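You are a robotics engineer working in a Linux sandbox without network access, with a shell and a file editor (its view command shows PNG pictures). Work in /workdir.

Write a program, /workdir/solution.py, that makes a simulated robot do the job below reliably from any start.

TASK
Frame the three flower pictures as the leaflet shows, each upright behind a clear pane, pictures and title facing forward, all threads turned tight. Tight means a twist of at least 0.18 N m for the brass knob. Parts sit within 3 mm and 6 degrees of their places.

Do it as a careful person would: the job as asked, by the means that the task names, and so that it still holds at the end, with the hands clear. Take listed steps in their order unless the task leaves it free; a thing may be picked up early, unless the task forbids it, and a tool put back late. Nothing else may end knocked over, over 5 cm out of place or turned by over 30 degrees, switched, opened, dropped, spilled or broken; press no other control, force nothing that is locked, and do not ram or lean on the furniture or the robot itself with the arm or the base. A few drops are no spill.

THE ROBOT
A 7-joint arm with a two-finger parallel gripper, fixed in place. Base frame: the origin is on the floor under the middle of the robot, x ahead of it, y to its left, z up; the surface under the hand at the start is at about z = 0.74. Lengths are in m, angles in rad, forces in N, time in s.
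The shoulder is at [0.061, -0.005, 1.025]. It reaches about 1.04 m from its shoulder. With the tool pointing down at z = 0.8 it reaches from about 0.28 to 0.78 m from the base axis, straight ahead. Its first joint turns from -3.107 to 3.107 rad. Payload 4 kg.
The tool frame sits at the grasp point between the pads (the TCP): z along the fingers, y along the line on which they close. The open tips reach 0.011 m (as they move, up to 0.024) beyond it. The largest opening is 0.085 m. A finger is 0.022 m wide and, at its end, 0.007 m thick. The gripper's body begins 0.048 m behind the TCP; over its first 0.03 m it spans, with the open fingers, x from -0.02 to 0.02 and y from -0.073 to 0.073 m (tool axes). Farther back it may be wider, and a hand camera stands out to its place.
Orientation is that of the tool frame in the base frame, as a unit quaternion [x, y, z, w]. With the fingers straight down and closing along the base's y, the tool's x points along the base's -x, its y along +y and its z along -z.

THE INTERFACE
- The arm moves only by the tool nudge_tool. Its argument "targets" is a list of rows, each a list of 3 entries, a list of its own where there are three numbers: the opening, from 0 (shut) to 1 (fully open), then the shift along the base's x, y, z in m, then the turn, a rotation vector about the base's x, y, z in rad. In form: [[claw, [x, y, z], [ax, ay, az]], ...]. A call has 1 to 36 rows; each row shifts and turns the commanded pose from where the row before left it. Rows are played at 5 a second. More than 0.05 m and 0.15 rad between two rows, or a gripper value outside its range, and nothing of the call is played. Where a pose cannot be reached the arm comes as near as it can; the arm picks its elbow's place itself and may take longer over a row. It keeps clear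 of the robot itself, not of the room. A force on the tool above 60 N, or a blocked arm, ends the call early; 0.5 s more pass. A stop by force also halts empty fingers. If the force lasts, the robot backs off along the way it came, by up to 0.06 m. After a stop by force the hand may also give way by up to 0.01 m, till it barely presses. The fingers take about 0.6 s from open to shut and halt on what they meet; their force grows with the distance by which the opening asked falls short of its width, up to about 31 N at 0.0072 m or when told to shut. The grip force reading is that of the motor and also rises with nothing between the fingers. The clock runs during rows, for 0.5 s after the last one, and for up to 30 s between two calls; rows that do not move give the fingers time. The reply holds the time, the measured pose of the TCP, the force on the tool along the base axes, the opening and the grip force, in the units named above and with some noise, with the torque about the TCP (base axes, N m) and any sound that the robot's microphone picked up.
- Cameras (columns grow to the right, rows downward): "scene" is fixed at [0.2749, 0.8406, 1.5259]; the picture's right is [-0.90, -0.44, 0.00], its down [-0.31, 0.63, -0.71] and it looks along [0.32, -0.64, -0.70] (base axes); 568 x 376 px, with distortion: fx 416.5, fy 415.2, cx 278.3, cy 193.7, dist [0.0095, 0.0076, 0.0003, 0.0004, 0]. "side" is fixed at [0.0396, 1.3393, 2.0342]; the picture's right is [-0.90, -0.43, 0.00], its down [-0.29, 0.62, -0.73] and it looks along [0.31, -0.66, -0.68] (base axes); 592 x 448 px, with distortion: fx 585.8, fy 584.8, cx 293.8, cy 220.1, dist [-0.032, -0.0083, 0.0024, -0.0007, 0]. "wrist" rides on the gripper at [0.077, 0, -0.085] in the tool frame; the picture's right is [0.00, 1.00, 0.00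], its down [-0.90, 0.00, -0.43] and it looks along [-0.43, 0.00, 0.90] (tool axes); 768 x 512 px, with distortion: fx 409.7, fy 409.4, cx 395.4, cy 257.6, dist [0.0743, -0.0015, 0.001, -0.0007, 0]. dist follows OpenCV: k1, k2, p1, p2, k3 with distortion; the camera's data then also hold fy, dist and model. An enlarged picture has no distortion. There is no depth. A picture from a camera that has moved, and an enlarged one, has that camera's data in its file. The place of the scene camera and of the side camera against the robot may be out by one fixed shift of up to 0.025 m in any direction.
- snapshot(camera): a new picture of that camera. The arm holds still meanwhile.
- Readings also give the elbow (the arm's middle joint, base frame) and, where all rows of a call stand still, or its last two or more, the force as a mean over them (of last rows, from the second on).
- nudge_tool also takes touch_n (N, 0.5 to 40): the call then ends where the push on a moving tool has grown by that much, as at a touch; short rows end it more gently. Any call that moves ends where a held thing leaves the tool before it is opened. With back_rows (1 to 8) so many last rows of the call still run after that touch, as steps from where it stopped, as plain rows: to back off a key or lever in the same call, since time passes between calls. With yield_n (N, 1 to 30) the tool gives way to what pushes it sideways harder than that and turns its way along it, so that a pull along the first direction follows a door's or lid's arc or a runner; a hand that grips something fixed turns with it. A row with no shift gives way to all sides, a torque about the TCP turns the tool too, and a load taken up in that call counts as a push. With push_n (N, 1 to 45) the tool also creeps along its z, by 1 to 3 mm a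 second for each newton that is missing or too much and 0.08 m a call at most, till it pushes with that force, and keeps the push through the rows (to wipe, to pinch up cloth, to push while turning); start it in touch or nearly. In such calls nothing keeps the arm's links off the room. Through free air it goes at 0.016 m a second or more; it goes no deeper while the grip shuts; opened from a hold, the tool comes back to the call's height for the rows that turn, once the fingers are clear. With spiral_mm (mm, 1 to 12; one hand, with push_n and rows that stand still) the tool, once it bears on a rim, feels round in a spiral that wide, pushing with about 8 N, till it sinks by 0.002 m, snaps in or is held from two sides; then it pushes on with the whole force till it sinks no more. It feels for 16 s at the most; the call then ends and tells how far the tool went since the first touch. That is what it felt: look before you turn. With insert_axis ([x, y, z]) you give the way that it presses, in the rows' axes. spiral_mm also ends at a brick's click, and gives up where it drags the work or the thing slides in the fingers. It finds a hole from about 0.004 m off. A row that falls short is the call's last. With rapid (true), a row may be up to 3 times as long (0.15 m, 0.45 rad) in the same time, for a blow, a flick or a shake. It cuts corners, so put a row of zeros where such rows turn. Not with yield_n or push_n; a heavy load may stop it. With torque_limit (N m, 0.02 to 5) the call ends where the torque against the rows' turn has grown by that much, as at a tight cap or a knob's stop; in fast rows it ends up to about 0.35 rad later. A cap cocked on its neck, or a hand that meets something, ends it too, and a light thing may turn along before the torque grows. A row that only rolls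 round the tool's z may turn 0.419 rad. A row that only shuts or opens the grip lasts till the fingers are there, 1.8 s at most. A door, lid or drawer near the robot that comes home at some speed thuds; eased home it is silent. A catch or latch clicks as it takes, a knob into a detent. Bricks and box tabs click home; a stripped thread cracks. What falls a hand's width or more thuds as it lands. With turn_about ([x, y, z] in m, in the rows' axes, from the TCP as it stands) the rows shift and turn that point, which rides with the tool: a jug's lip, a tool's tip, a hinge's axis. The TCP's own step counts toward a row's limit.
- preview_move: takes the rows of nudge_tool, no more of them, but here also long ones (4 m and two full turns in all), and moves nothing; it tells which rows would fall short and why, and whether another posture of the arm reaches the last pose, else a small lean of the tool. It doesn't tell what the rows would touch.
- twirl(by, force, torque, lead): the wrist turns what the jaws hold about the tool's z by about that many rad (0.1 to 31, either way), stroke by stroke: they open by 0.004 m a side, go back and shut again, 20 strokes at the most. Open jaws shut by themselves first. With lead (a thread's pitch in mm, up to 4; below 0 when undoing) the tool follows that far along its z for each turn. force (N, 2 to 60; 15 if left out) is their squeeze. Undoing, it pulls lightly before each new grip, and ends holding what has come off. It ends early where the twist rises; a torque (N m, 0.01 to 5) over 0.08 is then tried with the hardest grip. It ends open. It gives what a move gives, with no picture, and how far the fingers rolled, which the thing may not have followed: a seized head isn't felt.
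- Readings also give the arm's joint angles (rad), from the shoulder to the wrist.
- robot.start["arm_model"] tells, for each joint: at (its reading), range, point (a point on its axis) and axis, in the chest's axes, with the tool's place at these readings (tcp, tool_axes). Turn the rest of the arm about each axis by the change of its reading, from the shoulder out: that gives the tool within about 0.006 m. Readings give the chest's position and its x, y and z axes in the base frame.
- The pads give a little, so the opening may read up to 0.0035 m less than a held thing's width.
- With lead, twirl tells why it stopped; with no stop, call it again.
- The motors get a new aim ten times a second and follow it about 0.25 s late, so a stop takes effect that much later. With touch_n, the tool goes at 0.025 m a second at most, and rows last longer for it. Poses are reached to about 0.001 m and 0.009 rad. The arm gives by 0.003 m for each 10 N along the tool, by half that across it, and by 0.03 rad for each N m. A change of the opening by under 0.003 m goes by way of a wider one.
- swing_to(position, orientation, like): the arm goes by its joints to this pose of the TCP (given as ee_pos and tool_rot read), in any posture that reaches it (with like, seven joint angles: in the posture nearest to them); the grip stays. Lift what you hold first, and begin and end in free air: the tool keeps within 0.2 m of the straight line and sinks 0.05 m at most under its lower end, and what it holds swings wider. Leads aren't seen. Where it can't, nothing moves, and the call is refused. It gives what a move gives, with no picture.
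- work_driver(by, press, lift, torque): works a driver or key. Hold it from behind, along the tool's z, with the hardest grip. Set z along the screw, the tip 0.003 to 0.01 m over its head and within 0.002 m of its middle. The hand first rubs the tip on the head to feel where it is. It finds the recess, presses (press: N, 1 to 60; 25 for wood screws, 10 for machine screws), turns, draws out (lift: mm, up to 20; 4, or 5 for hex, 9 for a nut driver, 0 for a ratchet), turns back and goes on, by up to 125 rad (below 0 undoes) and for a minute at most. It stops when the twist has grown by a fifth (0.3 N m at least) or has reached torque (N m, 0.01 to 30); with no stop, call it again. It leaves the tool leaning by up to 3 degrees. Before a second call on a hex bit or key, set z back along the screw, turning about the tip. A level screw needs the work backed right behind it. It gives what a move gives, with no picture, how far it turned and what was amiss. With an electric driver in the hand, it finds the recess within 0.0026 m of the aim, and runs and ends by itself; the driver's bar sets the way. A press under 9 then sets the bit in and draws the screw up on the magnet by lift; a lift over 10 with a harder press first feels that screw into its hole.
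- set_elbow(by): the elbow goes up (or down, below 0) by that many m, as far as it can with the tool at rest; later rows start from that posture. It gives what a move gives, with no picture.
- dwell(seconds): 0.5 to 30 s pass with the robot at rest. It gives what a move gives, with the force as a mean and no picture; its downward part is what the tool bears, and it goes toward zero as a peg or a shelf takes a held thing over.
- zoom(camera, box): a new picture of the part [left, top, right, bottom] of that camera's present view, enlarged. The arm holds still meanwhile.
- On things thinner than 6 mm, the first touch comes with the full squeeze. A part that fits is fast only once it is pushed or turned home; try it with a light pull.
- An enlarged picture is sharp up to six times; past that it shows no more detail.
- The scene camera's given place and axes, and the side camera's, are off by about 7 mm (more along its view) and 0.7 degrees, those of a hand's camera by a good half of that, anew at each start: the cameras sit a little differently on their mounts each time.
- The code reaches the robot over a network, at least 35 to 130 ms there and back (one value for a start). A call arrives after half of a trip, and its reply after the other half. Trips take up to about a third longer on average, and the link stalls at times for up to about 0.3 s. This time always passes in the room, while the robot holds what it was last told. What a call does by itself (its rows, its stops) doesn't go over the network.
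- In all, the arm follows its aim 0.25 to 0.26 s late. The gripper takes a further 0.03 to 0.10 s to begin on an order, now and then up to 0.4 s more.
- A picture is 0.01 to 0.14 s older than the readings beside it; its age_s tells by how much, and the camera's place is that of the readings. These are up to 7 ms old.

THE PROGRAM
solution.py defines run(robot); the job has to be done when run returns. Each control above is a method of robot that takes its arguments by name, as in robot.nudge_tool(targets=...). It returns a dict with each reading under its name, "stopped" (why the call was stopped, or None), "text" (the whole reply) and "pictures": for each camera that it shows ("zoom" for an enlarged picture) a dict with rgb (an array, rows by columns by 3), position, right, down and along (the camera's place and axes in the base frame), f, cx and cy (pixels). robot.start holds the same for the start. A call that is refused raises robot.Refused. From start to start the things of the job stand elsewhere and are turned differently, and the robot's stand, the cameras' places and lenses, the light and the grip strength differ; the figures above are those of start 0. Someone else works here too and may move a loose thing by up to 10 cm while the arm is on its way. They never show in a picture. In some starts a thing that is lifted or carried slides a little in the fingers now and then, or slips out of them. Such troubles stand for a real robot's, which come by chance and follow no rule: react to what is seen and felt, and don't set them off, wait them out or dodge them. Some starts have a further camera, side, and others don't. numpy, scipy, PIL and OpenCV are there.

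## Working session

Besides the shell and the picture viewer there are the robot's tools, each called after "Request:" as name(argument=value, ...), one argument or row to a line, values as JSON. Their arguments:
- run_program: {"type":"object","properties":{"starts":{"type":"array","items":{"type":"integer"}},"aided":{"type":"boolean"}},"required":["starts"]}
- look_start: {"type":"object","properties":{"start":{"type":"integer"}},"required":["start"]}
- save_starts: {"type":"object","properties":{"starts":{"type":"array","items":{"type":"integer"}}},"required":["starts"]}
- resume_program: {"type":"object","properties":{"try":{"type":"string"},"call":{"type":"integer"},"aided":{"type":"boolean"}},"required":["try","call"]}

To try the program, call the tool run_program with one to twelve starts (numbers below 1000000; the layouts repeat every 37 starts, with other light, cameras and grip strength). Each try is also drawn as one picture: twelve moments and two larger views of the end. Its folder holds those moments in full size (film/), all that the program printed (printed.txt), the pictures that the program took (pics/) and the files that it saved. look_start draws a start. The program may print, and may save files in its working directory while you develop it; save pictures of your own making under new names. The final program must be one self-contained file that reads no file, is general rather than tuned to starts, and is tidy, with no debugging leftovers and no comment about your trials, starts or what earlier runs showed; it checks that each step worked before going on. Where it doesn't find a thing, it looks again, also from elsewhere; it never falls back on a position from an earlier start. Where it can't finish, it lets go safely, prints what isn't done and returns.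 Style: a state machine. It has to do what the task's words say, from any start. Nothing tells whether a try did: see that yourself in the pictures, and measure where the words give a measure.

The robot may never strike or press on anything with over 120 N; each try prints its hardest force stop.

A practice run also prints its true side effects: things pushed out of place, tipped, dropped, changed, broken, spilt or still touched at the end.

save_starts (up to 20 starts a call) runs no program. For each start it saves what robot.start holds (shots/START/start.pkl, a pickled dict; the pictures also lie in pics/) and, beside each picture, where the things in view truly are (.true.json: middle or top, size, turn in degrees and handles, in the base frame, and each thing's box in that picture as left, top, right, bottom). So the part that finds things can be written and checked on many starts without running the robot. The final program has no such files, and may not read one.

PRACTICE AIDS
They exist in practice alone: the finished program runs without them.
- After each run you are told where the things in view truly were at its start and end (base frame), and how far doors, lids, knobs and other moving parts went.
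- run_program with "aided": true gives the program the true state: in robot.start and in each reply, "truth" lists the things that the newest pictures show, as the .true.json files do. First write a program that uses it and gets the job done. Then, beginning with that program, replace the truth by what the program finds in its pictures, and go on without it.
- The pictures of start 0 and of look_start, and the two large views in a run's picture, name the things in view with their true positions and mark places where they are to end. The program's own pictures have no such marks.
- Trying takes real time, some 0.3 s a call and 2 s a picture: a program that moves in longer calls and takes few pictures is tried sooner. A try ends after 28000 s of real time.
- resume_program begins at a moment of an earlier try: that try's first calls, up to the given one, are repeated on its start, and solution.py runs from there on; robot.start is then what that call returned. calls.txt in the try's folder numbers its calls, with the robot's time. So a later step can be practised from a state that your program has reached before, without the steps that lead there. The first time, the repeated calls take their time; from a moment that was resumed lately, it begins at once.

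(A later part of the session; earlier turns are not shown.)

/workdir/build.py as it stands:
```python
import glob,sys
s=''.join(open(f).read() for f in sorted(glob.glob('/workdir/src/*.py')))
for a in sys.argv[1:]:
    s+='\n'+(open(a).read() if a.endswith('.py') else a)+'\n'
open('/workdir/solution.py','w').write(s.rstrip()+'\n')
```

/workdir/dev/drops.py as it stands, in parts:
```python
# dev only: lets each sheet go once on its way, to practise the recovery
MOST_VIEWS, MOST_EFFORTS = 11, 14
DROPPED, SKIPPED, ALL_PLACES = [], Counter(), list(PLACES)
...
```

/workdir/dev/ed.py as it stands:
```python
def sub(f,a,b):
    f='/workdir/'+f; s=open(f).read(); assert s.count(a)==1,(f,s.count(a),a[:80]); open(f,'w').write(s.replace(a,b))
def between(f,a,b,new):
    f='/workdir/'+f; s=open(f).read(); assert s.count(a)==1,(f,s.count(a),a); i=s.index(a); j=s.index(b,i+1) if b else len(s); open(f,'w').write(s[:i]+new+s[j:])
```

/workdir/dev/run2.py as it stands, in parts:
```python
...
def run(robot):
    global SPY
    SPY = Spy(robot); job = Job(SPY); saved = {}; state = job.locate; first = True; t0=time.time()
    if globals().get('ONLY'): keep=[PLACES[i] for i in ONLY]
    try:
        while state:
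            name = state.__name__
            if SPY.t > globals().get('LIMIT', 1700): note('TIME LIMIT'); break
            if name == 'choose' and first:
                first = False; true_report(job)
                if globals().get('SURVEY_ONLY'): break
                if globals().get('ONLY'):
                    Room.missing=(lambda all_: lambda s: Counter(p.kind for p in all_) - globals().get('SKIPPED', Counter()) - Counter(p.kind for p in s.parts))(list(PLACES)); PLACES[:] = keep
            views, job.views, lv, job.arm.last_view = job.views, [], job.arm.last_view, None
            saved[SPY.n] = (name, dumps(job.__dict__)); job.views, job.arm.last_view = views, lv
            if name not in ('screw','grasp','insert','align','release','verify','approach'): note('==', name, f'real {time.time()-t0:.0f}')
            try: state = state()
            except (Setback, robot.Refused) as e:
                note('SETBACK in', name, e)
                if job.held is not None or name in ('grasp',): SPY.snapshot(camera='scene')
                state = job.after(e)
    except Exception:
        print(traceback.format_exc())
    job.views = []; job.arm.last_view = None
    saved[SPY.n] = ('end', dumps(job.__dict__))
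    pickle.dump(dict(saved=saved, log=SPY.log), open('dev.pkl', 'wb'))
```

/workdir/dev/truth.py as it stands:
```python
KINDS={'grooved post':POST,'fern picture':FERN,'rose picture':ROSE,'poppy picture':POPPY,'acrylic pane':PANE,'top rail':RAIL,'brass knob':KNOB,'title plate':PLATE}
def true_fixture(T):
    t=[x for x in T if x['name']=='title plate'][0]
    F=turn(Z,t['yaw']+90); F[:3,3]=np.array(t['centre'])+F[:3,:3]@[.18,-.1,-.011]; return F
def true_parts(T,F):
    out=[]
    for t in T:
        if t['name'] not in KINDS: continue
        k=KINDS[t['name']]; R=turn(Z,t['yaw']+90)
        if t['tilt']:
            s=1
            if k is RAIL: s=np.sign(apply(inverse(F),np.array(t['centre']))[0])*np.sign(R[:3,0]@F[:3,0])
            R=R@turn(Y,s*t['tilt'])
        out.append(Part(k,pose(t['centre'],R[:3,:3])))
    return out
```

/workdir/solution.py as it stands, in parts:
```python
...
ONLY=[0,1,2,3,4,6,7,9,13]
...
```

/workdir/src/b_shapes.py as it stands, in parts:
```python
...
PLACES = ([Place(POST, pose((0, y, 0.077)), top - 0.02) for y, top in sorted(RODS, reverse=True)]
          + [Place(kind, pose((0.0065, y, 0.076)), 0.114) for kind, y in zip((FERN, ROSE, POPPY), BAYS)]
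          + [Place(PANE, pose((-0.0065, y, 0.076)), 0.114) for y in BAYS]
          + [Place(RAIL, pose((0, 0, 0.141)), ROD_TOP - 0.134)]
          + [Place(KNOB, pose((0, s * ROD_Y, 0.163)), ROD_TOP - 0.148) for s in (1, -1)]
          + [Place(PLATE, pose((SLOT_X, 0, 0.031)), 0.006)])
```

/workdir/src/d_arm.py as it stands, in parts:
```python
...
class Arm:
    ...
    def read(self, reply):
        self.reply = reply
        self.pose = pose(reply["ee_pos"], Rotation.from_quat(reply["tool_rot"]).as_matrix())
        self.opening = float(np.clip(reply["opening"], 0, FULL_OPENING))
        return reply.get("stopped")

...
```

Request:
run_program(
  starts=[0,1,2,3,5,8,10,13,14,15,17,18],
  aided=true,
)

```text
start 0: the program ran to its end; ended at 103 s after 40 calls; force stops 0; side effects: none; picture: runs/020_start0/film.png
truly, at the start (base frame, m): grooved post middle [0.512, 0.07, 0.766], turned -90.0 degrees; grooved post middle [0.512, 0.015, 0.766], turned -90.0 degrees; grooved post middle [0.512, -0.04, 0.766], turned -90.0 degrees; grooved post middle [0.512, -0.095, 0.766], turned -90.0 degrees; fern picture middle [0.595, 0.615, 0.808], turned -90.0 degrees; acrylic pane middle [0.625, -0.015, 0.808], turned -90.0 degrees; rose picture middle [0.485, 0.545, 0.808], turned -90.0 degrees; acrylic pane middle [0.68, -0.015, 0.808], turned -90.0 degrees; poppy picture middle [0.705, 0.535, 0.808], turned -90.0 degrees; acrylic pane middle [0.735, -0.015, 0.808], turned -90.0 degrees; top rail middle [0.56, 0.275, 0.759], turned -90.0 degrees; title plate middle [0.485, 0.375, 0.763], turned -90.0 degrees; brass knob middle [0.423, 0.187, 0.755], turned -68.0 degrees; brass knob middle [0.784, 0.13, 0.755], turned -32.0 degrees
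truly, at the end (base frame, m): grooved post middle [0.512, 0.07, 0.766], turned -90.0 degrees; grooved post middle [0.512, 0.015, 0.766], turned -90.0 degrees; grooved post middle [0.512, -0.04, 0.766], turned -90.0 degrees; grooved post middle [0.512, -0.095, 0.766], turned -90.0 degrees; fern picture middle [0.595, 0.615, 0.808], turned -90.0 degrees; acrylic pane middle [0.625, -0.015, 0.808], turned -90.0 degrees; rose picture middle [0.485, 0.545, 0.808], turned -90.0 degrees; acrylic pane middle [0.68, -0.015, 0.808], turned -90.0 degrees; poppy picture middle [0.705, 0.535, 0.808], turned -90.0 degrees; acrylic pane middle [0.735, -0.015, 0.808], turned -90.0 degrees; top rail middle [0.56, 0.275, 0.759], turned -90.0 degrees; title plate middle [0.485, 0.375, 0.763], turned -90.0 degrees; brass knob middle [0.423, 0.187, 0.755], turned -68.0 degrees; brass knob middle [0.784, 0.13, 0.755], turned -32.0 degrees; framing board middle [0.605, 0.275, 0.753], turned -90.0 degrees; frame foot middle [0.657, 0.275, 0.831], turned -90.0 degrees
Traceback (most recent call last):
  File "solution.py", line 2351, in run
    try: state = state()
                 ~~~~~^^
  File "solution.py", line 1899, in choose
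    early = early_transfer(arm, room, self.troubles) if place is PLACES[0] else None
            ~~~~~~~~~~~~~~^^^^^^^^^^^^^^^^^^^^^^^^^^
  File "solution.py", line 1597, in early_transfer
    place = next(place for place in PLACES if place.kind is part.kind)
StopIteration

start 1: the program ran to its end; ended at 103 s after 40 calls; force stops 0; side effects: none; picture: runs/020_start1/film.png
truly, at the start (base frame, m): grooved post middle [0.305, -0.207, 0.766], turned -135.0 degrees; grooved post middle [0.267, -0.245, 0.766], turned -135.0 degrees; grooved post middle [0.228, -0.284, 0.766], turned -135.0 degrees; grooved post middle [0.189, -0.323, 0.766], turned -135.0 degrees; fern picture middle [0.75, 0.12, 0.808], turned -135.0 degrees; acrylic pane middle [0.325, -0.347, 0.808], turned -135.0 degrees; rose picture middle [0.622, 0.148, 0.808], turned -135.0 degrees; acrylic pane middle [0.364, -0.385, 0.808], turned -135.0 degrees; poppy picture middle [0.771, -0.014, 0.808], turned -135.0 degrees; acrylic pane middle [0.403, -0.424, 0.808], turned -135.0 degrees; top rail middle [0.655, -0.219, 0.759], turned -123.0 degrees; title plate middle [0.502, 0.028, 0.763], turned -135.0 degrees; brass knob middle [0.172, -0.202, 0.755], turned 154.0 degrees; brass knob middle [0.346, -0.176, 0.767], turned -9.0 degrees; frame foot middle [0.553, -0.164, 0.831], turned -135.0 degrees; framing board middle [0.516, -0.127, 0.753], turned -135.0 degrees
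truly, at the end (base frame, m): grooved post middle [0.305, -0.207, 0.766], turned -135.0 degrees; grooved post middle [0.267, -0.245, 0.766], turned -135.0 degrees; grooved post middle [0.228, -0.284, 0.766], turned -135.0 degrees; grooved post middle [0.189, -0.323, 0.766], turned -135.0 degrees; fern picture middle [0.75, 0.12, 0.808], turned -135.0 degrees; acrylic pane middle [0.325, -0.347, 0.808], turned -135.0 degrees; rose picture middle [0.622, 0.148, 0.808], turned -135.0 degrees; acrylic pane middle [0.364, -0.385, 0.808], turned -135.0 degrees; poppy picture middle [0.771, -0.014, 0.808], turned -135.0 degrees; acrylic pane middle [0.403, -0.424, 0.808], turned -135.0 degrees; top rail middle [0.655, -0.219, 0.759], turned -123.0 degrees; title plate middle [0.502, 0.028, 0.763], turned -135.0 degrees; brass knob middle [0.172, -0.202, 0.755], turned 154.0 degrees; brass knob middle [0.346, -0.176, 0.767], turned -9.0 degrees; framing board middle [0.516, -0.127, 0.753], turned -135.0 degrees; frame foot middle [0.553, -0.164, 0.831], turned -135.0 degrees
Traceback (most recent call last):
  File "solution.py", line 2351, in run
    try: state = state()
                 ~~~~~^^
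  File "solution.py", line 1899, in choose
    early = early_transfer(arm, room, self.troubles) if place is PLACES[0] else None
            ~~~~~~~~~~~~~~^^^^^^^^^^^^^^^^^^^^^^^^^^
  File "solution.py", line 1597, in early_transfer
    place = next(place for place in PLACES if place.kind is part.kind)
StopIteration

start 2: the program ran to its end; ended at 107 s after 37 calls; force stops 0; side effects: none; picture: runs/020_start2/film.png
truly, at the start (base frame, m): grooved post middle [0.412, 0.07, 0.766], turned -90.0 degrees; grooved post middle [0.412, 0.015, 0.766], turned -90.0 degrees; grooved post middle [0.412, -0.04, 0.766], turned -90.0 degrees; grooved post middle [0.412, -0.095, 0.766], turned -90.0 degrees; fern picture middle [0.495, 0.615, 0.808], turned -90.0 degrees; acrylic pane middle [0.525, -0.015, 0.808], turned -90.0 degrees; rose picture middle [0.385, 0.545, 0.808], turned -90.0 degrees; acrylic pane middle [0.58, -0.015, 0.808], turned -90.0 degrees; poppy picture middle [0.605, 0.535, 0.808], turned -90.0 degrees; acrylic pane middle [0.635, -0.015, 0.808], turned -90.0 degrees; top rail middle [0.43, 0.279, 0.759], turned 86.0 degrees; title plate middle [0.385, 0.375, 0.763], turned -90.0 degrees; brass knob middle [0.308, 0.398, 0.755], turned -136.0 degrees; brass knob middle [0.646, 0.086, 0.767], turned 128.0 degrees; framing board middle [0.505, 0.275, 0.753], turned -90.0 degrees; frame foot middle [0.557, 0.275, 0.831], turned -90.0 degrees
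truly, at the end (base frame, m): grooved post middle [0.412, 0.07, 0.766], turned -90.0 degrees; grooved post middle [0.412, 0.015, 0.766], turned -90.0 degrees; grooved post middle [0.412, -0.04, 0.766], turned -90.0 degrees; grooved post middle [0.412, -0.095, 0.766], turned -90.0 degrees; fern picture middle [0.495, 0.615, 0.808], turned -90.0 degrees; acrylic pane middle [0.525, -0.015, 0.808], turned -90.0 degrees; rose picture middle [0.385, 0.545, 0.808], turned -90.0 degrees; acrylic pane middle [0.58, -0.015, 0.808], turned -90.0 degrees; poppy picture middle [0.605, 0.535, 0.808], turned -90.0 degrees; acrylic pane middle [0.635, -0.015, 0.808], turned -90.0 degrees; top rail middle [0.43, 0.279, 0.759], turned 86.0 degrees; title plate middle [0.385, 0.375, 0.763], turned -90.0 degrees; brass knob middle [0.308, 0.398, 0.755], turned -136.0 degrees; brass knob middle [0.646, 0.086, 0.767], turned 128.0 degrees
Traceback (most recent call last):
  File "solution.py", line 2351, in run
    try: state = state()
                 ~~~~~^^
  File "solution.py", line 1899, in choose
    early = early_transfer(arm, room, self.troubles) if place is PLACES[0] else None
            ~~~~~~~~~~~~~~^^^^^^^^^^^^^^^^^^^^^^^^^^
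  File "solution.py", line 1597, in early_transfer
    place = next(place for place in PLACES if place.kind is part.kind)
StopIteration

start 3: the program ran to its end; ended at 113 s after 42 calls; force stops 0; side effects: none; picture: runs/020_start3/film.png
truly, at the start (base frame, m): grooved post middle [0.512, 0.07, 0.766], turned -90.0 degrees; grooved post middle [0.512, 0.015, 0.766], turned -90.0 degrees; grooved post middle [0.512, -0.04, 0.766], turned -90.0 degrees; grooved post middle [0.512, -0.095, 0.766], turned -90.0 degrees; fern picture middle [0.595, 0.615, 0.808], turned -90.0 degrees; acrylic pane middle [0.625, -0.015, 0.808], turned -90.0 degrees; rose picture middle [0.485, 0.545, 0.808], turned -90.0 degrees; acrylic pane middle [0.68, -0.015, 0.808], turned -90.0 degrees; poppy picture middle [0.705, 0.535, 0.808], turned -90.0 degrees; acrylic pane middle [0.735, -0.015, 0.808], turned -90.0 degrees; top rail middle [0.56, 0.275, 0.759], turned -90.0 degrees; title plate middle [0.485, 0.375, 0.763], turned -90.0 degrees; brass knob middle [0.585, 0.494, 0.767], turned 114.0 degrees; brass knob middle [0.424, -0.088, 0.755], turned 115.0 degrees; framing board middle [0.605, 0.275, 0.753], turned -90.0 degrees; frame foot middle [0.657, 0.275, 0.831], turned -90.0 degrees
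truly, at the end (base frame, m): grooved post middle [0.512, 0.07, 0.766], turned -90.0 degrees; grooved post middle [0.512, 0.015, 0.766], turned -90.0 degrees; grooved post middle [0.512, -0.04, 0.766], turned -90.0 degrees; grooved post middle [0.512, -0.095, 0.766], turned -90.0 degrees; fern picture middle [0.595, 0.615, 0.808], turned -90.0 degrees; acrylic pane middle [0.625, -0.015, 0.808], turned -90.0 degrees; rose picture middle [0.485, 0.545, 0.808], turned -90.0 degrees; acrylic pane middle [0.68, -0.015, 0.808], turned -90.0 degrees; poppy picture middle [0.705, 0.535, 0.808], turned -90.0 degrees; acrylic pane middle [0.735, -0.015, 0.808], turned -90.0 degrees; top rail middle [0.56, 0.275, 0.759], turned -90.0 degrees; title plate middle [0.485, 0.375, 0.763], turned -90.0 degrees; brass knob middle [0.585, 0.494, 0.767], turned 114.0 degrees; brass knob middle [0.424, -0.088, 0.755], turned 115.0 degrees; frame foot middle [0.657, 0.275, 0.831], turned -90.0 degrees; framing board middle [0.605, 0.275, 0.753], turned -90.0 degrees
Traceback (most recent call last):
  File "solution.py", line 2351, in run
    try: state = state()
                 ~~~~~^^
  File "solution.py", line 1899, in choose
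    early = early_transfer(arm, room, self.troubles) if place is PLACES[0] else None
            ~~~~~~~~~~~~~~^^^^^^^^^^^^^^^^^^^^^^^^^^
  File "solution.py", line 1597, in early_transfer
    place = next(place for place in PLACES if place.kind is part.kind)
StopIteration

start 5: the program ran to its end; ended at 79 s after 31 calls; force stops 0; side effects: none; picture: runs/020_start5/film.png
truly, at the start (base frame, m): grooved post middle [0.562, 0.02, 0.766], turned -90.0 degrees; grooved post middle [0.562, -0.035, 0.766], turned -90.0 degrees; grooved post middle [0.562, -0.09, 0.766], turned -90.0 degrees; grooved post middle [0.562, -0.145, 0.766], turned -90.0 degrees; fern picture middle [0.645, 0.565, 0.808], turned -90.0 degrees; acrylic pane middle [0.675, -0.065, 0.808], turned -90.0 degrees; rose picture middle [0.535, 0.495, 0.808], turned -90.0 degrees; acrylic pane middle [0.73, -0.065, 0.808], turned -90.0 degrees; poppy picture middle [0.755, 0.485, 0.808], turned -90.0 degrees; acrylic pane middle [0.785, -0.065, 0.808], turned -90.0 degrees; top rail middle [0.61, 0.225, 0.759], turned -90.0 degrees; title plate middle [0.535, 0.325, 0.763], turned -90.0 degrees; brass knob middle [0.7, 0.008, 0.767], turned 128.0 degrees; brass knob middle [0.517, 0.236, 0.767], turned -112.0 degrees; framing board middle [0.655, 0.225, 0.753], turned -90.0 degrees; frame foot middle [0.707, 0.225, 0.831], turned -90.0 degrees
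truly, at the end (base frame, m): grooved post middle [0.562, 0.02, 0.766], turned -90.0 degrees; grooved post middle [0.562, -0.035, 0.766], turned -90.0 degrees; grooved post middle [0.562, -0.09, 0.766], turned -90.0 degrees; grooved post middle [0.562, -0.145, 0.766], turned -90.0 degrees; fern picture middle [0.645, 0.565, 0.808], turned -90.0 degrees; acrylic pane middle [0.675, -0.065, 0.808], turned -90.0 degrees; rose picture middle [0.535, 0.495, 0.808], turned -90.0 degrees; acrylic pane middle [0.73, -0.065, 0.808], turned -90.0 degrees; poppy picture middle [0.755, 0.485, 0.808], turned -90.0 degrees; acrylic pane middle [0.785, -0.065, 0.808], turned -90.0 degrees; top rail middle [0.61, 0.225, 0.759], turned -90.0 degrees; title plate middle [0.535, 0.325, 0.763], turned -90.0 degrees; brass knob middle [0.7, 0.008, 0.767], turned 128.0 degrees; brass knob middle [0.517, 0.236, 0.767], turned -112.0 degrees
Traceback (most recent call last):
  File "solution.py", line 2351, in run
    try: state = state()
                 ~~~~~^^
  File "solution.py", line 1899, in choose
    early = early_transfer(arm, room, self.troubles) if place is PLACES[0] else None
            ~~~~~~~~~~~~~~^^^^^^^^^^^^^^^^^^^^^^^^^^
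  File "solution.py", line 1597, in early_transfer
    place = next(place for place in PLACES if place.kind is part.kind)
StopIteration

start 8: the program ran to its end; ended at 64 s after 29 calls; force stops 0; side effects: none; picture: runs/020_start8/film.png
truly, at the start (base frame, m): grooved post middle [0.412, 0.07, 0.766], turned -90.0 degrees; grooved post middle [0.412, 0.015, 0.766], turned -90.0 degrees; grooved post middle [0.412, -0.04, 0.766], turned -90.0 degrees; grooved post middle [0.412, -0.095, 0.766], turned -90.0 degrees; fern picture middle [0.495, 0.615, 0.808], turned -90.0 degrees; acrylic pane middle [0.525, -0.015, 0.808], turned -90.0 degrees; rose picture middle [0.385, 0.545, 0.808], turned -90.0 degrees; acrylic pane middle [0.58, -0.015, 0.808], turned -90.0 degrees; poppy picture middle [0.605, 0.535, 0.808], turned -90.0 degrees; acrylic pane middle [0.635, -0.015, 0.808], turned -90.0 degrees; top rail middle [0.46, 0.275, 0.759], turned -90.0 degrees; title plate middle [0.385, 0.375, 0.763], turned -90.0 degrees; brass knob middle [0.384, 0.133, 0.767], turned 63.0 degrees; brass knob middle [0.552, 0.06, 0.767], turned 106.0 degrees; frame foot middle [0.557, 0.275, 0.831], turned -90.0 degrees; framing board middle [0.505, 0.275, 0.753], turned -90.0 degrees
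truly, at the end (base frame, m): grooved post middle [0.412, 0.07, 0.766], turned -90.0 degrees; grooved post middle [0.412, 0.015, 0.766], turned -90.0 degrees; grooved post middle [0.412, -0.04, 0.766], turned -90.0 degrees; grooved post middle [0.412, -0.095, 0.766], turned -90.0 degrees; fern picture middle [0.495, 0.615, 0.808], turned -90.0 degrees; acrylic pane middle [0.525, -0.015, 0.808], turned -90.0 degrees; rose picture middle [0.385, 0.545, 0.808], turned -90.0 degrees; acrylic pane middle [0.58, -0.015, 0.808], turned -90.0 degrees; poppy picture middle [0.605, 0.535, 0.808], turned -90.0 degrees; acrylic pane middle [0.635, -0.015, 0.808], turned -90.0 degrees; top rail middle [0.46, 0.275, 0.759], turned -90.0 degrees; title plate middle [0.385, 0.375, 0.763], turned -90.0 degrees; brass knob middle [0.384, 0.133, 0.767], turned 63.0 degrees; brass knob middle [0.552, 0.06, 0.767], turned 106.0 degrees; framing board middle [0.505, 0.275, 0.753], turned -90.0 degrees; frame foot middle [0.557, 0.275, 0.831], turned -90.0 degrees
Traceback (most recent call last):
  File "solution.py", line 2351, in run
    try: state = state()
                 ~~~~~^^
  File "solution.py", line 1899, in choose
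    early = early_transfer(arm, room, self.troubles) if place is PLACES[0] else None
            ~~~~~~~~~~~~~~^^^^^^^^^^^^^^^^^^^^^^^^^^
  File "solution.py", line 1597, in early_transfer
    place = next(place for place in PLACES if place.kind is part.kind)
StopIteration

start 10: the program ran to its end; ended at 99 s after 34 calls; force stops 0; side effects: none; picture: runs/020_start10/film.png
truly, at the start (base frame, m): grooved post middle [0.412, 0.02, 0.766], turned -90.0 degrees; grooved post middle [0.412, -0.035, 0.766], turned -90.0 degrees; grooved post middle [0.412, -0.09, 0.766], turned -90.0 degrees; grooved post middle [0.412, -0.145, 0.766], turned -90.0 degrees; fern picture middle [0.495, 0.565, 0.808], turned -90.0 degrees; acrylic pane middle [0.525, -0.065, 0.808], turned -90.0 degrees; rose picture middle [0.385, 0.495, 0.808], turned -90.0 degrees; acrylic pane middle [0.58, -0.065, 0.808], turned -90.0 degrees; poppy picture middle [0.605, 0.485, 0.808], turned -90.0 degrees; acrylic pane middle [0.635, -0.065, 0.808], turned -90.0 degrees; top rail middle [0.449, 0.325, 0.759], turned 85.0 degrees; title plate middle [0.385, 0.325, 0.763], turned -90.0 degrees; brass knob middle [0.32, 0.239, 0.755], turned 39.0 degrees; brass knob middle [0.653, 0.185, 0.767], turned -6.0 degrees; framing board middle [0.505, 0.225, 0.753], turned -90.0 degrees; frame foot middle [0.557, 0.225, 0.831], turned -90.0 degrees
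truly, at the end (base frame, m): grooved post middle [0.412, 0.02, 0.766], turned -90.0 degrees; grooved post middle [0.412, -0.035, 0.766], turned -90.0 degrees; grooved post middle [0.412, -0.09, 0.766], turned -90.0 degrees; grooved post middle [0.412, -0.145, 0.766], turned -90.0 degrees; fern picture middle [0.495, 0.565, 0.808], turned -90.0 degrees; acrylic pane middle [0.525, -0.065, 0.808], turned -90.0 degrees; rose picture middle [0.385, 0.495, 0.808], turned -90.0 degrees; acrylic pane middle [0.58, -0.065, 0.808], turned -90.0 degrees; poppy picture middle [0.605, 0.485, 0.808], turned -90.0 degrees; acrylic pane middle [0.635, -0.065, 0.808], turned -90.0 degrees; top rail middle [0.449, 0.325, 0.759], turned 85.0 degrees; title plate middle [0.385, 0.325, 0.763], turned -90.0 degrees; brass knob middle [0.32, 0.239, 0.755], turned 39.0 degrees; brass knob middle [0.653, 0.185, 0.767], turned -6.0 degrees; frame foot middle [0.557, 0.225, 0.831], turned -90.0 degrees; framing board middle [0.505, 0.225, 0.753], turned -90.0 degrees
Traceback (most recent call last):
  File "solution.py", line 2351, in run
    try: state = state()
                 ~~~~~^^
  File "solution.py", line 1899, in choose
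    early = early_transfer(arm, room, self.troubles) if place is PLACES[0] else None
            ~~~~~~~~~~~~~~^^^^^^^^^^^^^^^^^^^^^^^^^^
  File "solution.py", line 1597, in early_transfer
    place = next(place for place in PLACES if place.kind is part.kind)
StopIteration

start 13: the program ran to its end; ended at 82 s after 32 calls; force stops 0; side effects: none; picture: runs/020_start13/film.png
truly, at the start (base frame, m): grooved post middle [0.512, 0.07, 0.766], turned -90.0 degrees; grooved post middle [0.512, 0.015, 0.766], turned -90.0 degrees; grooved post middle [0.512, -0.04, 0.766], turned -90.0 degrees; grooved post middle [0.512, -0.095, 0.766], turned -90.0 degrees; fern picture middle [0.595, 0.615, 0.808], turned -90.0 degrees; acrylic pane middle [0.625, -0.015, 0.808], turned -90.0 degrees; rose picture middle [0.485, 0.545, 0.808], turned -90.0 degrees; acrylic pane middle [0.68, -0.015, 0.808], turned -90.0 degrees; poppy picture middle [0.705, 0.535, 0.808], turned -90.0 degrees; acrylic pane middle [0.735, -0.015, 0.808], turned -90.0 degrees; top rail middle [0.56, 0.275, 0.759], turned -90.0 degrees; title plate middle [0.485, 0.375, 0.763], turned -90.0 degrees; brass knob middle [0.616, 0.5, 0.767], turned -10.0 degrees; brass knob middle [0.725, 0.071, 0.767], turned 136.0 degrees; framing board middle [0.605, 0.275, 0.753], turned -90.0 degrees; frame foot middle [0.657, 0.275, 0.831], turned -90.0 degrees
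truly, at the end (base frame, m): grooved post middle [0.512, 0.07, 0.766], turned -90.0 degrees; grooved post middle [0.512, 0.015, 0.766], turned -90.0 degrees; grooved post middle [0.512, -0.04, 0.766], turned -90.0 degrees; grooved post middle [0.512, -0.095, 0.766], turned -90.0 degrees; fern picture middle [0.595, 0.615, 0.808], turned -90.0 degrees; acrylic pane middle [0.625, -0.015, 0.808], turned -90.0 degrees; rose picture middle [0.485, 0.545, 0.808], turned -90.0 degrees; acrylic pane middle [0.68, -0.015, 0.808], turned -90.0 degrees; poppy picture middle [0.705, 0.535, 0.808], turned -90.0 degrees; acrylic pane middle [0.735, -0.015, 0.808], turned -90.0 degrees; top rail middle [0.56, 0.275, 0.759], turned -90.0 degrees; title plate middle [0.485, 0.375, 0.763], turned -90.0 degrees; brass knob middle [0.616, 0.5, 0.767], turned -10.0 degrees; brass knob middle [0.725, 0.071, 0.767], turned 136.0 degrees; framing board middle [0.605, 0.275, 0.753], turned -90.0 degrees; frame foot middle [0.657, 0.275, 0.831], turned -90.0 degrees
Traceback (most recent call last):
  File "solution.py", line 2351, in run
    try: state = state()
                 ~~~~~^^
  File "solution.py", line 1899, in choose
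    early = early_transfer(arm, room, self.troubles) if place is PLACES[0] else None
            ~~~~~~~~~~~~~~^^^^^^^^^^^^^^^^^^^^^^^^^^
  File "solution.py", line 1597, in early_transfer
    place = next(place for place in PLACES if place.kind is part.kind)
StopIteration

start 14: the program ran to its end; ended at 115 s after 40 calls; force stops 0; side effects: none; picture: runs/020_start14/film.png
truly, at the start (base frame, m): grooved post middle [0.462, 0.02, 0.766], turned -90.0 degrees; grooved post middle [0.462, -0.035, 0.766], turned -90.0 degrees; grooved post middle [0.462, -0.09, 0.766], turned -90.0 degrees; grooved post middle [0.462, -0.145, 0.766], turned -90.0 degrees; fern picture middle [0.545, 0.565, 0.808], turned -90.0 degrees; acrylic pane middle [0.575, -0.065, 0.808], turned -90.0 degrees; rose picture middle [0.435, 0.495, 0.808], turned -90.0 degrees; acrylic pane middle [0.63, -0.065, 0.808], turned -90.0 degrees; poppy picture middle [0.655, 0.485, 0.808], turned -90.0 degrees; acrylic pane middle [0.685, -0.065, 0.808], turned -90.0 degrees; top rail middle [0.498, 0.277, 0.759], turned -84.0 degrees; title plate middle [0.435, 0.325, 0.763], turned -90.0 degrees; brass knob middle [0.434, 0.422, 0.767], turned -84.0 degrees; brass knob middle [0.7, 0.168, 0.767], turned -124.0 degrees; framing board middle [0.555, 0.225, 0.753], turned -90.0 degrees; frame foot middle [0.607, 0.225, 0.831], turned -90.0 degrees
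truly, at the end (base frame, m): grooved post middle [0.462, 0.02, 0.766], turned -90.0 degrees; grooved post middle [0.462, -0.035, 0.766], turned -90.0 degrees; grooved post middle [0.462, -0.09, 0.766], turned -90.0 degrees; grooved post middle [0.462, -0.145, 0.766], turned -90.0 degrees; fern picture middle [0.545, 0.565, 0.808], turned -90.0 degrees; acrylic pane middle [0.575, -0.065, 0.808], turned -90.0 degrees; rose picture middle [0.435, 0.495, 0.808], turned -90.0 degrees; acrylic pane middle [0.63, -0.065, 0.808], turned -90.0 degrees; poppy picture middle [0.655, 0.485, 0.808], turned -90.0 degrees; acrylic pane middle [0.685, -0.065, 0.808], turned -90.0 degrees; top rail middle [0.498, 0.277, 0.759], turned -84.0 degrees; title plate middle [0.435, 0.325, 0.763], turned -90.0 degrees; brass knob middle [0.434, 0.422, 0.767], turned -84.0 degrees; brass knob middle [0.7, 0.168, 0.767], turned -124.0 degrees; framing leaflet middle [0.898, 0.308, 0.873], turned -84.0 degrees; frame foot middle [0.607, 0.225, 0.831], turned -90.0 degrees
Traceback (most recent call last):
  File "solution.py", line 2351, in run
    try: state = state()
                 ~~~~~^^
  File "solution.py", line 1899, in choose
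    early = early_transfer(arm, room, self.troubles) if place is PLACES[0] else None
            ~~~~~~~~~~~~~~^^^^^^^^^^^^^^^^^^^^^^^^^^
  File "solution.py", line 1597, in early_transfer
    place = next(place for place in PLACES if place.kind is part.kind)
StopIteration

start 15: the program ran to its end; ended at 55 s after 27 calls; force stops 0; side effects: none; picture: runs/020_start15/film.png
truly, at the start (base frame, m): grooved post middle [0.512, 0.02, 0.766], turned -90.0 degrees; grooved post middle [0.512, -0.035, 0.766], turned -90.0 degrees; grooved post middle [0.512, -0.09, 0.766], turned -90.0 degrees; grooved post middle [0.512, -0.145, 0.766], turned -90.0 degrees; fern picture middle [0.595, 0.565, 0.808], turned -90.0 degrees; acrylic pane middle [0.625, -0.065, 0.808], turned -90.0 degrees; rose picture middle [0.485, 0.495, 0.808], turned -90.0 degrees; acrylic pane middle [0.68, -0.065, 0.808], turned -90.0 degrees; poppy picture middle [0.705, 0.485, 0.808], turned -90.0 degrees; acrylic pane middle [0.735, -0.065, 0.808], turned -90.0 degrees; top rail middle [0.428, 0.27, 0.757], turned -85.0 degrees; title plate middle [0.485, 0.325, 0.763], turned -90.0 degrees; brass knob middle [0.748, 0.036, 0.767], turned 112.0 degrees; brass knob middle [0.468, 0.067, 0.767], turned 140.0 degrees; framing board middle [0.605, 0.225, 0.753], turned -90.0 degrees; frame foot middle [0.657, 0.225, 0.831], turned -90.0 degrees
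truly, at the end (base frame, m): grooved post middle [0.512, 0.02, 0.766], turned -90.0 degrees; grooved post middle [0.512, -0.035, 0.766], turned -90.0 degrees; grooved post middle [0.512, -0.09, 0.766], turned -90.0 degrees; grooved post middle [0.512, -0.145, 0.766], turned -90.0 degrees; fern picture middle [0.595, 0.565, 0.808], turned -90.0 degrees; acrylic pane middle [0.625, -0.065, 0.808], turned -90.0 degrees; rose picture middle [0.485, 0.495, 0.808], turned -90.0 degrees; acrylic pane middle [0.68, -0.065, 0.808], turned -90.0 degrees; poppy picture middle [0.705, 0.485, 0.808], turned -90.0 degrees; acrylic pane middle [0.735, -0.065, 0.808], turned -90.0 degrees; top rail middle [0.428, 0.27, 0.757], turned -85.0 degrees; title plate middle [0.485, 0.325, 0.763], turned -90.0 degrees; brass knob middle [0.748, 0.036, 0.767], turned 112.0 degrees; brass knob middle [0.468, 0.067, 0.767], turned 140.0 degrees; framing board middle [0.605, 0.225, 0.753], turned -90.0 degrees; frame foot middle [0.657, 0.225, 0.831], turned -90.0 degrees
Traceback (most recent call last):
  File "solution.py", line 2351, in run
    try: state = state()
                 ~~~~~^^
  File "solution.py", line 1899, in choose
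    early = early_transfer(arm, room, self.troubles) if place is PLACES[0] else None
            ~~~~~~~~~~~~~~^^^^^^^^^^^^^^^^^^^^^^^^^^
  File "solution.py", line 1597, in early_transfer
    place = next(place for place in PLACES if place.kind is part.kind)
StopIteration

start 17: the program ran to its end; ended at 110 s after 38 calls; force stops 0; side effects: none; picture: runs/020_start17/film.png
truly, at the start (base frame, m): grooved post middle [0.412, 0.07, 0.766], turned -90.0 degrees; grooved post middle [0.412, 0.015, 0.766], turned -90.0 degrees; grooved post middle [0.412, -0.04, 0.766], turned -90.0 degrees; grooved post middle [0.412, -0.095, 0.766], turned -90.0 degrees; fern picture middle [0.495, 0.615, 0.808], turned -90.0 degrees; acrylic pane middle [0.525, -0.015, 0.808], turned -90.0 degrees; rose picture middle [0.385, 0.545, 0.808], turned -90.0 degrees; acrylic pane middle [0.58, -0.015, 0.808], turned -90.0 degrees; poppy picture middle [0.605, 0.535, 0.808], turned -90.0 degrees; acrylic pane middle [0.635, -0.015, 0.808], turned -90.0 degrees; top rail middle [0.46, 0.275, 0.759], turned -90.0 degrees; title plate middle [0.385, 0.375, 0.763], turned -90.0 degrees; brass knob middle [0.358, 0.168, 0.767], turned -87.0 degrees; brass knob middle [0.315, 0.052, 0.755], turned 122.0 degrees
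truly, at the end (base frame, m): grooved post middle [0.412, 0.07, 0.766], turned -90.0 degrees; grooved post middle [0.412, 0.015, 0.766], turned -90.0 degrees; grooved post middle [0.412, -0.04, 0.766], turned -90.0 degrees; grooved post middle [0.412, -0.095, 0.766], turned -90.0 degrees; fern picture middle [0.495, 0.615, 0.808], turned -90.0 degrees; acrylic pane middle [0.525, -0.015, 0.808], turned -90.0 degrees; rose picture middle [0.385, 0.545, 0.808], turned -90.0 degrees; acrylic pane middle [0.58, -0.015, 0.808], turned -90.0 degrees; poppy picture middle [0.605, 0.535, 0.808], turned -90.0 degrees; acrylic pane middle [0.635, -0.015, 0.808], turned -90.0 degrees; top rail middle [0.46, 0.275, 0.759], turned -90.0 degrees; title plate middle [0.385, 0.375, 0.763], turned -90.0 degrees; brass knob middle [0.358, 0.168, 0.767], turned -87.0 degrees; brass knob middle [0.315, 0.052, 0.755], turned 122.0 degrees; frame foot middle [0.557, 0.275, 0.831], turned -90.0 degrees; framing board middle [0.505, 0.275, 0.753], turned -90.0 degrees
Traceback (most recent call last):
  File "solution.py", line 2351, in run
    try: state = state()
                 ~~~~~^^
  File "solution.py", line 1899, in choose
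    early = early_transfer(arm, room, self.troubles) if place is PLACES[0] else None
            ~~~~~~~~~~~~~~^^^^^^^^^^^^^^^^^^^^^^^^^^
  File "solution.py", line 1597, in early_transfer
    place = next(place for place in PLACES if place.kind is part.kind)
StopIteration

start 18: the program ran to its end; ended at 114 s after 42 calls; force stops 0; side effects: none; picture: runs/020_start18/film.png
truly, at the start (base frame, m): grooved post middle [0.412, 0.02, 0.766], turned -90.0 degrees; grooved post middle [0.412, -0.035, 0.766], turned -90.0 degrees; grooved post middle [0.412, -0.09, 0.766], turned -90.0 degrees; grooved post middle [0.412, -0.145, 0.766], turned -90.0 degrees; fern picture middle [0.495, 0.565, 0.808], turned -90.0 degrees; acrylic pane middle [0.525, -0.065, 0.808], turned -90.0 degrees; rose picture middle [0.385, 0.495, 0.808], turned -90.0 degrees; acrylic pane middle [0.58, -0.065, 0.808], turned -90.0 degrees; poppy picture middle [0.605, 0.485, 0.808], turned -90.0 degrees; acrylic pane middle [0.635, -0.065, 0.808], turned -90.0 degrees; top rail middle [0.443, 0.38, 0.759], turned -94.0 degrees; title plate middle [0.385, 0.325, 0.763], turned -90.0 degrees; brass knob middle [0.441, 0.177, 0.767], turned -48.0 degrees; brass knob middle [0.652, 0.009, 0.767], turned 30.0 degrees
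truly, at the end (base frame, m): grooved post middle [0.412, 0.02, 0.766], turned -90.0 degrees; grooved post middle [0.412, -0.035, 0.766], turned -90.0 degrees; grooved post middle [0.412, -0.09, 0.766], turned -90.0 degrees; grooved post middle [0.412, -0.145, 0.766], turned -90.0 degrees; fern picture middle [0.495, 0.565, 0.808], turned -90.0 degrees; acrylic pane middle [0.525, -0.065, 0.808], turned -90.0 degrees; rose picture middle [0.385, 0.495, 0.808], turned -90.0 degrees; acrylic pane middle [0.58, -0.065, 0.808], turned -90.0 degrees; poppy picture middle [0.605, 0.485, 0.808], turned -90.0 degrees; acrylic pane middle [0.635, -0.065, 0.808], turned -90.0 degrees; top rail middle [0.443, 0.38, 0.759], turned -94.0 degrees; title plate middle [0.385, 0.325, 0.763], turned -90.0 degrees; brass knob middle [0.441, 0.177, 0.767], turned -48.0 degrees; brass knob middle [0.652, 0.009, 0.767], turned 30.0 degrees; framing board middle [0.505, 0.225, 0.753], turned -90.0 degrees; frame foot middle [0.557, 0.225, 0.831], turned -90.0 degrees
Traceback (most recent call last):
  File "solution.py", line 2351, in run
    try: state = state()
                 ~~~~~^^
  File "solution.py", line 1899, in choose
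    early = early_transfer(arm, room, self.troubles) if place is PLACES[0] else None
            ~~~~~~~~~~~~~~^^^^^^^^^^^^^^^^^^^^^^^^^^
  File "solution.py", line 1597, in early_transfer
    place = next(place for place in PLACES if place.kind is part.kind)
StopIteration
```

```bash
cd /workdir && sed -i 's/^MOST_VIEWS, MOST_EFFORTS = 11, 14/MOST_VIEWS, MOST_EFFORTS = 17, 14/' dev/drops.py && python - <<'E'
exec(open('/workdir/dev/ed.py').read())
sub('dev/run2.py',"; PLACES[:] = keep","; PLACES[:] = keep\n                    if 10 not in ONLY or 11 not in ONLY: globals()['early_transfer']=lambda *a: None")
E
python build.py dev/truth.py dev/harness.py "ONLY=[0,1,2,3,4,6,7,9,13]" LIMIT=2400 dev/run2.py dev/drops.py && python -c "import solution"
```

```text
(no output)
```

Request:
run_program(
  starts=[0,1,2,3,5,8,10,13,14,15],
  aided=true,
)

```text
start 0: the program ran to its end; ended at 1830 s after 711 calls; force stops 0; side effects: none; picture: runs/021_start0/film.png
truly, at the start (base frame, m): grooved post middle [0.512, 0.07, 0.766], turned -90.0 degrees; grooved post middle [0.512, 0.015, 0.766], turned -90.0 degrees; grooved post middle [0.512, -0.04, 0.766], turned -90.0 degrees; grooved post middle [0.512, -0.095, 0.766], turned -90.0 degrees; fern picture middle [0.595, 0.615, 0.808], turned -90.0 degrees; acrylic pane middle [0.625, -0.015, 0.808], turned -90.0 degrees; rose picture middle [0.485, 0.545, 0.808], turned -90.0 degrees; acrylic pane middle [0.68, -0.015, 0.808], turned -90.0 degrees; poppy picture middle [0.705, 0.535, 0.808], turned -90.0 degrees; acrylic pane middle [0.735, -0.015, 0.808], turned -90.0 degrees; top rail middle [0.56, 0.275, 0.759], turned -90.0 degrees; title plate middle [0.485, 0.375, 0.763],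 turned -90.0 degrees; brass knob middle [0.423, 0.187, 0.755], turned -68.0 degrees; brass knob middle [0.784, 0.13, 0.755], turned -32.0 degrees
truly, at the end (base frame, m): grooved post middle [0.664, 0.419, 0.829], turned -90.0 degrees; grooved post middle [0.665, 0.131, 0.829], turned -91.0 degrees; grooved post middle [0.664, 0.324, 0.829], turned -90.0 degrees; grooved post middle [0.665, 0.227, 0.829], turned -89.0 degrees; fern picture middle [0.595, 0.616, 0.808], turned 90.0 degrees; acrylic pane middle [0.658, 0.179, 0.828], turned -90.0 degrees; rose picture middle [0.485, 0.545, 0.808], turned -90.0 degrees; acrylic pane middle [0.762, -0.007, 0.761], turned -90.0 degrees; poppy picture middle [0.749, 0.234, 0.753], turned 171.0 degrees; acrylic pane middle [0.644, 0.37, 0.828], turned -90.0 degrees; top rail middle [0.56, 0.275, 0.759], turned -90.0 degrees; title plate middle [0.622, 0.283, 0.789], turned -90.0 degrees; brass knob middle [0.423, 0.187, 0.755], turned -68.0 degrees; brass knob middle [0.784, 0.13, 0.755], turned -32.0 degrees; framing board middle [0.605, 0.275, 0.753], turned -90.0 degrees; frame foot middle [0.657, 0.275, 0.831], turned -90.0 degrees
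Stopped: there is no room for the title plate. Not done: title plate

start 1: the program ran to its end; ended at 2425 s after 1009 calls; force stops 0; side effects: tf post3 on the floor; picture: runs/021_start1/film.png
truly, at the start (base frame, m): grooved post middle [0.305, -0.207, 0.766], turned -135.0 degrees; grooved post middle [0.267, -0.245, 0.766], turned -135.0 degrees; grooved post middle [0.228, -0.284, 0.766], turned -135.0 degrees; grooved post middle [0.189, -0.323, 0.766], turned -135.0 degrees; fern picture middle [0.75, 0.12, 0.808], turned -135.0 degrees; acrylic pane middle [0.325, -0.347, 0.808], turned -135.0 degrees; rose picture middle [0.622, 0.148, 0.808], turned -135.0 degrees; acrylic pane middle [0.364, -0.385, 0.808], turned -135.0 degrees; poppy picture middle [0.771, -0.014, 0.808], turned -135.0 degrees; acrylic pane middle [0.403, -0.424, 0.808], turned -135.0 degrees; top rail middle [0.655, -0.219, 0.759], turned -123.0 degrees; title plate middle [0.502, 0.028, 0.763], turned -135.0 degrees; brass knob middle [0.172, -0.202, 0.755], turned 154.0 degrees; brass knob middle [0.346, -0.176, 0.767], turned -9.0 degrees; frame foot middle [0.553, -0.164, 0.831], turned -135.0 degrees; framing board middle [0.516, -0.127, 0.753], turned -135.0 degrees
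truly, at the end (base frame, m): grooved post middle [0.593, -0.136, 0.829], turned -136.0 degrees; grooved post middle [0.525, -0.204, 0.829], turned -135.0 degrees; grooved post middle [0.457, -0.272, 0.829], turned 45.0 degrees; grooved post middle [0.146, -1.099, 0.011], turned -95.0 degrees; fern picture middle [0.631, -0.106, 0.828], turned -134.0 degrees; acrylic pane middle [0.419, -0.343, 0.772], turned 133.0 degrees; rose picture middle [0.622, 0.148, 0.808], turned -135.0 degrees; acrylic pane middle [0.624, -0.095, 0.828], turned -133.0 degrees; poppy picture middle [0.768, 0.102, 0.764], turned -135.0 degrees; acrylic pane middle [0.623, -0.132, 0.818], turned -44.0 degrees; top rail middle [0.655, -0.219, 0.759], turned -123.0 degrees; title plate middle [0.502, 0.028, 0.763], turned -135.0 degrees; brass knob middle [0.172, -0.202, 0.755], turned 154.0 degrees; brass knob middle [0.346, -0.176, 0.767], turned -9.0 degrees; frame foot middle [0.553, -0.164, 0.831], turned -135.0 degrees; framing board middle [0.516, -0.127, 0.753], turned -135.0 degrees

start 2: the program ran to its end; ended at 1729 s after 581 calls; force stops 0; side effects: none; picture: runs/021_start2/film.png
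truly, at the start (base frame, m): grooved post middle [0.412, 0.07, 0.766], turned -90.0 degrees; grooved post middle [0.412, 0.015, 0.766], turned -90.0 degrees; grooved post middle [0.412, -0.04, 0.766], turned -90.0 degrees; grooved post middle [0.412, -0.095, 0.766], turned -90.0 degrees; fern picture middle [0.495, 0.615, 0.808], turned -90.0 degrees; acrylic pane middle [0.525, -0.015, 0.808], turned -90.0 degrees; rose picture middle [0.385, 0.545, 0.808], turned -90.0 degrees; acrylic pane middle [0.58, -0.015, 0.808], turned -90.0 degrees; poppy picture middle [0.605, 0.535, 0.808], turned -90.0 degrees; acrylic pane middle [0.635, -0.015, 0.808], turned -90.0 degrees; top rail middle [0.43, 0.279, 0.759], turned 86.0 degrees; title plate middle [0.385, 0.375, 0.763], turned -90.0 degrees; brass knob middle [0.308, 0.398, 0.755], turned -136.0 degrees; brass knob middle [0.646, 0.086, 0.767], turned 128.0 degrees; framing board middle [0.505, 0.275, 0.753], turned -90.0 degrees; frame foot middle [0.557, 0.275, 0.831], turned -90.0 degrees
truly, at the end (base frame, m): grooved post middle [0.565, 0.323, 0.829], turned -90.0 degrees; grooved post middle [0.565, 0.227, 0.829], turned -90.0 degrees; grooved post middle [0.565, 0.131, 0.829], turned 90.0 degrees; grooved post middle [0.564, 0.419, 0.829], turned -90.0 degrees; fern picture middle [0.513, 0.637, 0.765], turned -85.0 degrees; acrylic pane middle [0.525, -0.015, 0.808], turned -90.0 degrees; rose picture middle [0.385, 0.545, 0.808], turned -90.0 degrees; acrylic pane middle [0.661, 0.069, 0.775], turned -116.0 degrees; poppy picture middle [0.415, 0.007, 0.753], turned -165.0 degrees; acrylic pane middle [0.635, -0.015, 0.808], turned -90.0 degrees; top rail middle [0.43, 0.279, 0.759], turned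 86.0 degrees; title plate middle [0.385, 0.375, 0.763], turned -90.0 degrees; brass knob middle [0.308, 0.398, 0.755], turned -136.0 degrees; brass knob middle [0.646, 0.086, 0.767], turned 128.0 degrees; framing leaflet middle [0.812, 0.239, 0.873], turned -89.0 degrees; frame foot middle [0.557, 0.275, 0.831], turned -90.0 degrees
Stopped: not found: knob. Not done: pane, pane, title plate

start 3: the simulator could not run this start; take another

start 5: the program did not end by itself; ended at 632 s after 329 calls; force stops 0; side effects: none; picture: runs/021_start5/film.png
truly, at the start (base frame, m): grooved post middle [0.562, 0.02, 0.766], turned -90.0 degrees; grooved post middle [0.562, -0.035, 0.766], turned -90.0 degrees; grooved post middle [0.562, -0.09, 0.766], turned -90.0 degrees; grooved post middle [0.562, -0.145, 0.766], turned -90.0 degrees; fern picture middle [0.645, 0.565, 0.808], turned -90.0 degrees; acrylic pane middle [0.675, -0.065, 0.808], turned -90.0 degrees; rose picture middle [0.535, 0.495, 0.808], turned -90.0 degrees; acrylic pane middle [0.73, -0.065, 0.808], turned -90.0 degrees; poppy picture middle [0.755, 0.485, 0.808], turned -90.0 degrees; acrylic pane middle [0.785, -0.065, 0.808], turned -90.0 degrees; top rail middle [0.61, 0.225, 0.759], turned -90.0 degrees; title plate middle [0.535, 0.325, 0.763], turned -90.0 degrees; brass knob middle [0.7, 0.008, 0.767], turned 128.0 degrees; brass knob middle [0.517, 0.236, 0.767], turned -112.0 degrees; framing board middle [0.655, 0.225, 0.753], turned -90.0 degrees; frame foot middle [0.707, 0.225, 0.831], turned -90.0 degrees
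truly, at the end (base frame, m): grooved post middle [0.714, 0.081, 0.829], turned -90.0 degrees; grooved post middle [0.714, 0.178, 0.829], turned 90.0 degrees; grooved post middle [0.714, 0.273, 0.829], turned 92.0 degrees; grooved post middle [0.714, 0.369, 0.829], turned 89.0 degrees; fern picture middle [0.645, 0.566, 0.808], turned 90.0 degrees; acrylic pane middle [0.675, -0.065, 0.808], turned -90.0 degrees; rose picture middle [0.535, 0.495, 0.808], turned -90.0 degrees; acrylic pane middle [0.73, -0.065, 0.808], turned -90.0 degrees; poppy picture middle [0.755, 0.485, 0.808], turned -90.0 degrees; acrylic pane middle [0.785, -0.065, 0.808], turned -90.0 degrees; top rail middle [0.61, 0.225, 0.759], turned -90.0 degrees; title plate middle [0.535, 0.325, 0.763], turned -90.0 degrees; brass knob middle [0.7, 0.008, 0.767], turned 128.0 degrees; brass knob middle [0.517, 0.236, 0.767], turned -112.0 degrees

start 8: the simulator could not run this start; take another

start 10: the simulator could not run this start; take another

start 13: the program ran to its end; ended at 2403 s after 725 calls; force stops 0; side effects: tf glass2 is still touched; picture: runs/021_start13/film.png
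truly, at the start (base frame, m): grooved post middle [0.512, 0.07, 0.766], turned -90.0 degrees; grooved post middle [0.512, 0.015, 0.766], turned -90.0 degrees; grooved post middle [0.512, -0.04, 0.766], turned -90.0 degrees; grooved post middle [0.512, -0.095, 0.766], turned -90.0 degrees; fern picture middle [0.595, 0.615, 0.808], turned -90.0 degrees; acrylic pane middle [0.625, -0.015, 0.808], turned -90.0 degrees; rose picture middle [0.485, 0.545, 0.808], turned -90.0 degrees; acrylic pane middle [0.68, -0.015, 0.808], turned -90.0 degrees; poppy picture middle [0.705, 0.535, 0.808], turned -90.0 degrees; acrylic pane middle [0.735, -0.015, 0.808], turned -90.0 degrees; top rail middle [0.56, 0.275, 0.759], turned -90.0 degrees; title plate middle [0.485, 0.375, 0.763], turned -90.0 degrees; brass knob middle [0.616, 0.5, 0.767], turned -10.0 degrees; brass knob middle [0.725, 0.071, 0.767], turned 136.0 degrees; framing board middle [0.605, 0.275, 0.753], turned -90.0 degrees; frame foot middle [0.657, 0.275, 0.831], turned -90.0 degrees
truly, at the end (base frame, m): grooved post middle [0.665, 0.42, 0.829], turned -90.0 degrees; grooved post middle [0.665, 0.131, 0.829], turned -89.0 degrees; grooved post middle [0.664, 0.228, 0.829], turned -90.0 degrees; grooved post middle [0.665, 0.323, 0.829], turned -90.0 degrees; fern picture middle [0.6, 0.368, 0.774], turned -101.0 degrees; acrylic pane middle [0.618, 0.044, 0.765], turned -128.0 degrees; rose picture middle [0.485, 0.545, 0.808], turned -90.0 degrees; acrylic pane middle [0.658, 0.371, 0.838], turned -90.0 degrees; poppy picture middle [0.671, 0.179, 0.828], turned -90.0 degrees; acrylic pane middle [0.658, 0.373, 0.976], turned -90.0 degrees; top rail middle [0.527, 0.226, 0.759], turned -87.0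 degrees; title plate middle [0.485, 0.375, 0.763], turned -90.0 degrees; brass knob middle [0.616, 0.5, 0.767], turned -10.0 degrees; brass knob middle [0.725, 0.071, 0.767], turned 136.0 degrees; frame foot middle [0.657, 0.275, 0.831], turned -90.0 degrees; framing board middle [0.605, 0.275, 0.753], turned -90.0 degrees

start 14: the program ran to its end; ended at 2401 s after 682 calls; force stops 0; side effects: none; picture: runs/021_start14/film.png
truly, at the start (base frame, m): grooved post middle [0.462, 0.02, 0.766], turned -90.0 degrees; grooved post middle [0.462, -0.035, 0.766], turned -90.0 degrees; grooved post middle [0.462, -0.09, 0.766], turned -90.0 degrees; grooved post middle [0.462, -0.145, 0.766], turned -90.0 degrees; fern picture middle [0.545, 0.565, 0.808], turned -90.0 degrees; acrylic pane middle [0.575, -0.065, 0.808], turned -90.0 degrees; rose picture middle [0.435, 0.495, 0.808], turned -90.0 degrees; acrylic pane middle [0.63, -0.065, 0.808], turned -90.0 degrees; poppy picture middle [0.655, 0.485, 0.808], turned -90.0 degrees; acrylic pane middle [0.685, -0.065, 0.808], turned -90.0 degrees; top rail middle [0.498, 0.277, 0.759], turned -84.0 degrees; title plate middle [0.435, 0.325, 0.763], turned -90.0 degrees; brass knob middle [0.434, 0.422, 0.767], turned -84.0 degrees; brass knob middle [0.7, 0.168, 0.767], turned -124.0 degrees; framing board middle [0.555, 0.225, 0.753], turned -90.0 degrees; frame foot middle [0.607, 0.225, 0.831], turned -90.0 degrees
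truly, at the end (base frame, m): grooved post middle [0.614, 0.37, 0.829], turned -90.0 degrees; grooved post middle [0.615, 0.081, 0.829], turned 90.0 degrees; grooved post middle [0.615, 0.178, 0.829], turned 90.0 degrees; grooved post middle [0.614, 0.274, 0.829], turned -90.0 degrees; fern picture middle [0.465, -0.024, 0.753], turned -30.0 degrees; acrylic pane middle [0.575, -0.065, 0.808], turned -90.0 degrees; rose picture middle [0.435, 0.495, 0.808], turned -90.0 degrees; acrylic pane middle [0.63, -0.065, 0.808], turned -90.0 degrees; poppy picture middle [0.736, 0.374, 0.752], turned -87.0 degrees; acrylic pane middle [0.685, -0.065, 0.808], turned -90.0 degrees; top rail middle [0.498, 0.277, 0.759], turned -84.0 degrees; title plate middle [0.435, 0.325, 0.763], turned -90.0 degrees; brass knob middle [0.434, 0.422, 0.767], turned -84.0 degrees; brass knob middle [0.7, 0.168, 0.767], turned -124.0 degrees; framing board middle [0.555, 0.225, 0.753], turned -90.0 degrees; frame foot middle [0.607, 0.225, 0.831], turned -90.0 degrees

start 15: the simulator could not run this start; take another
```

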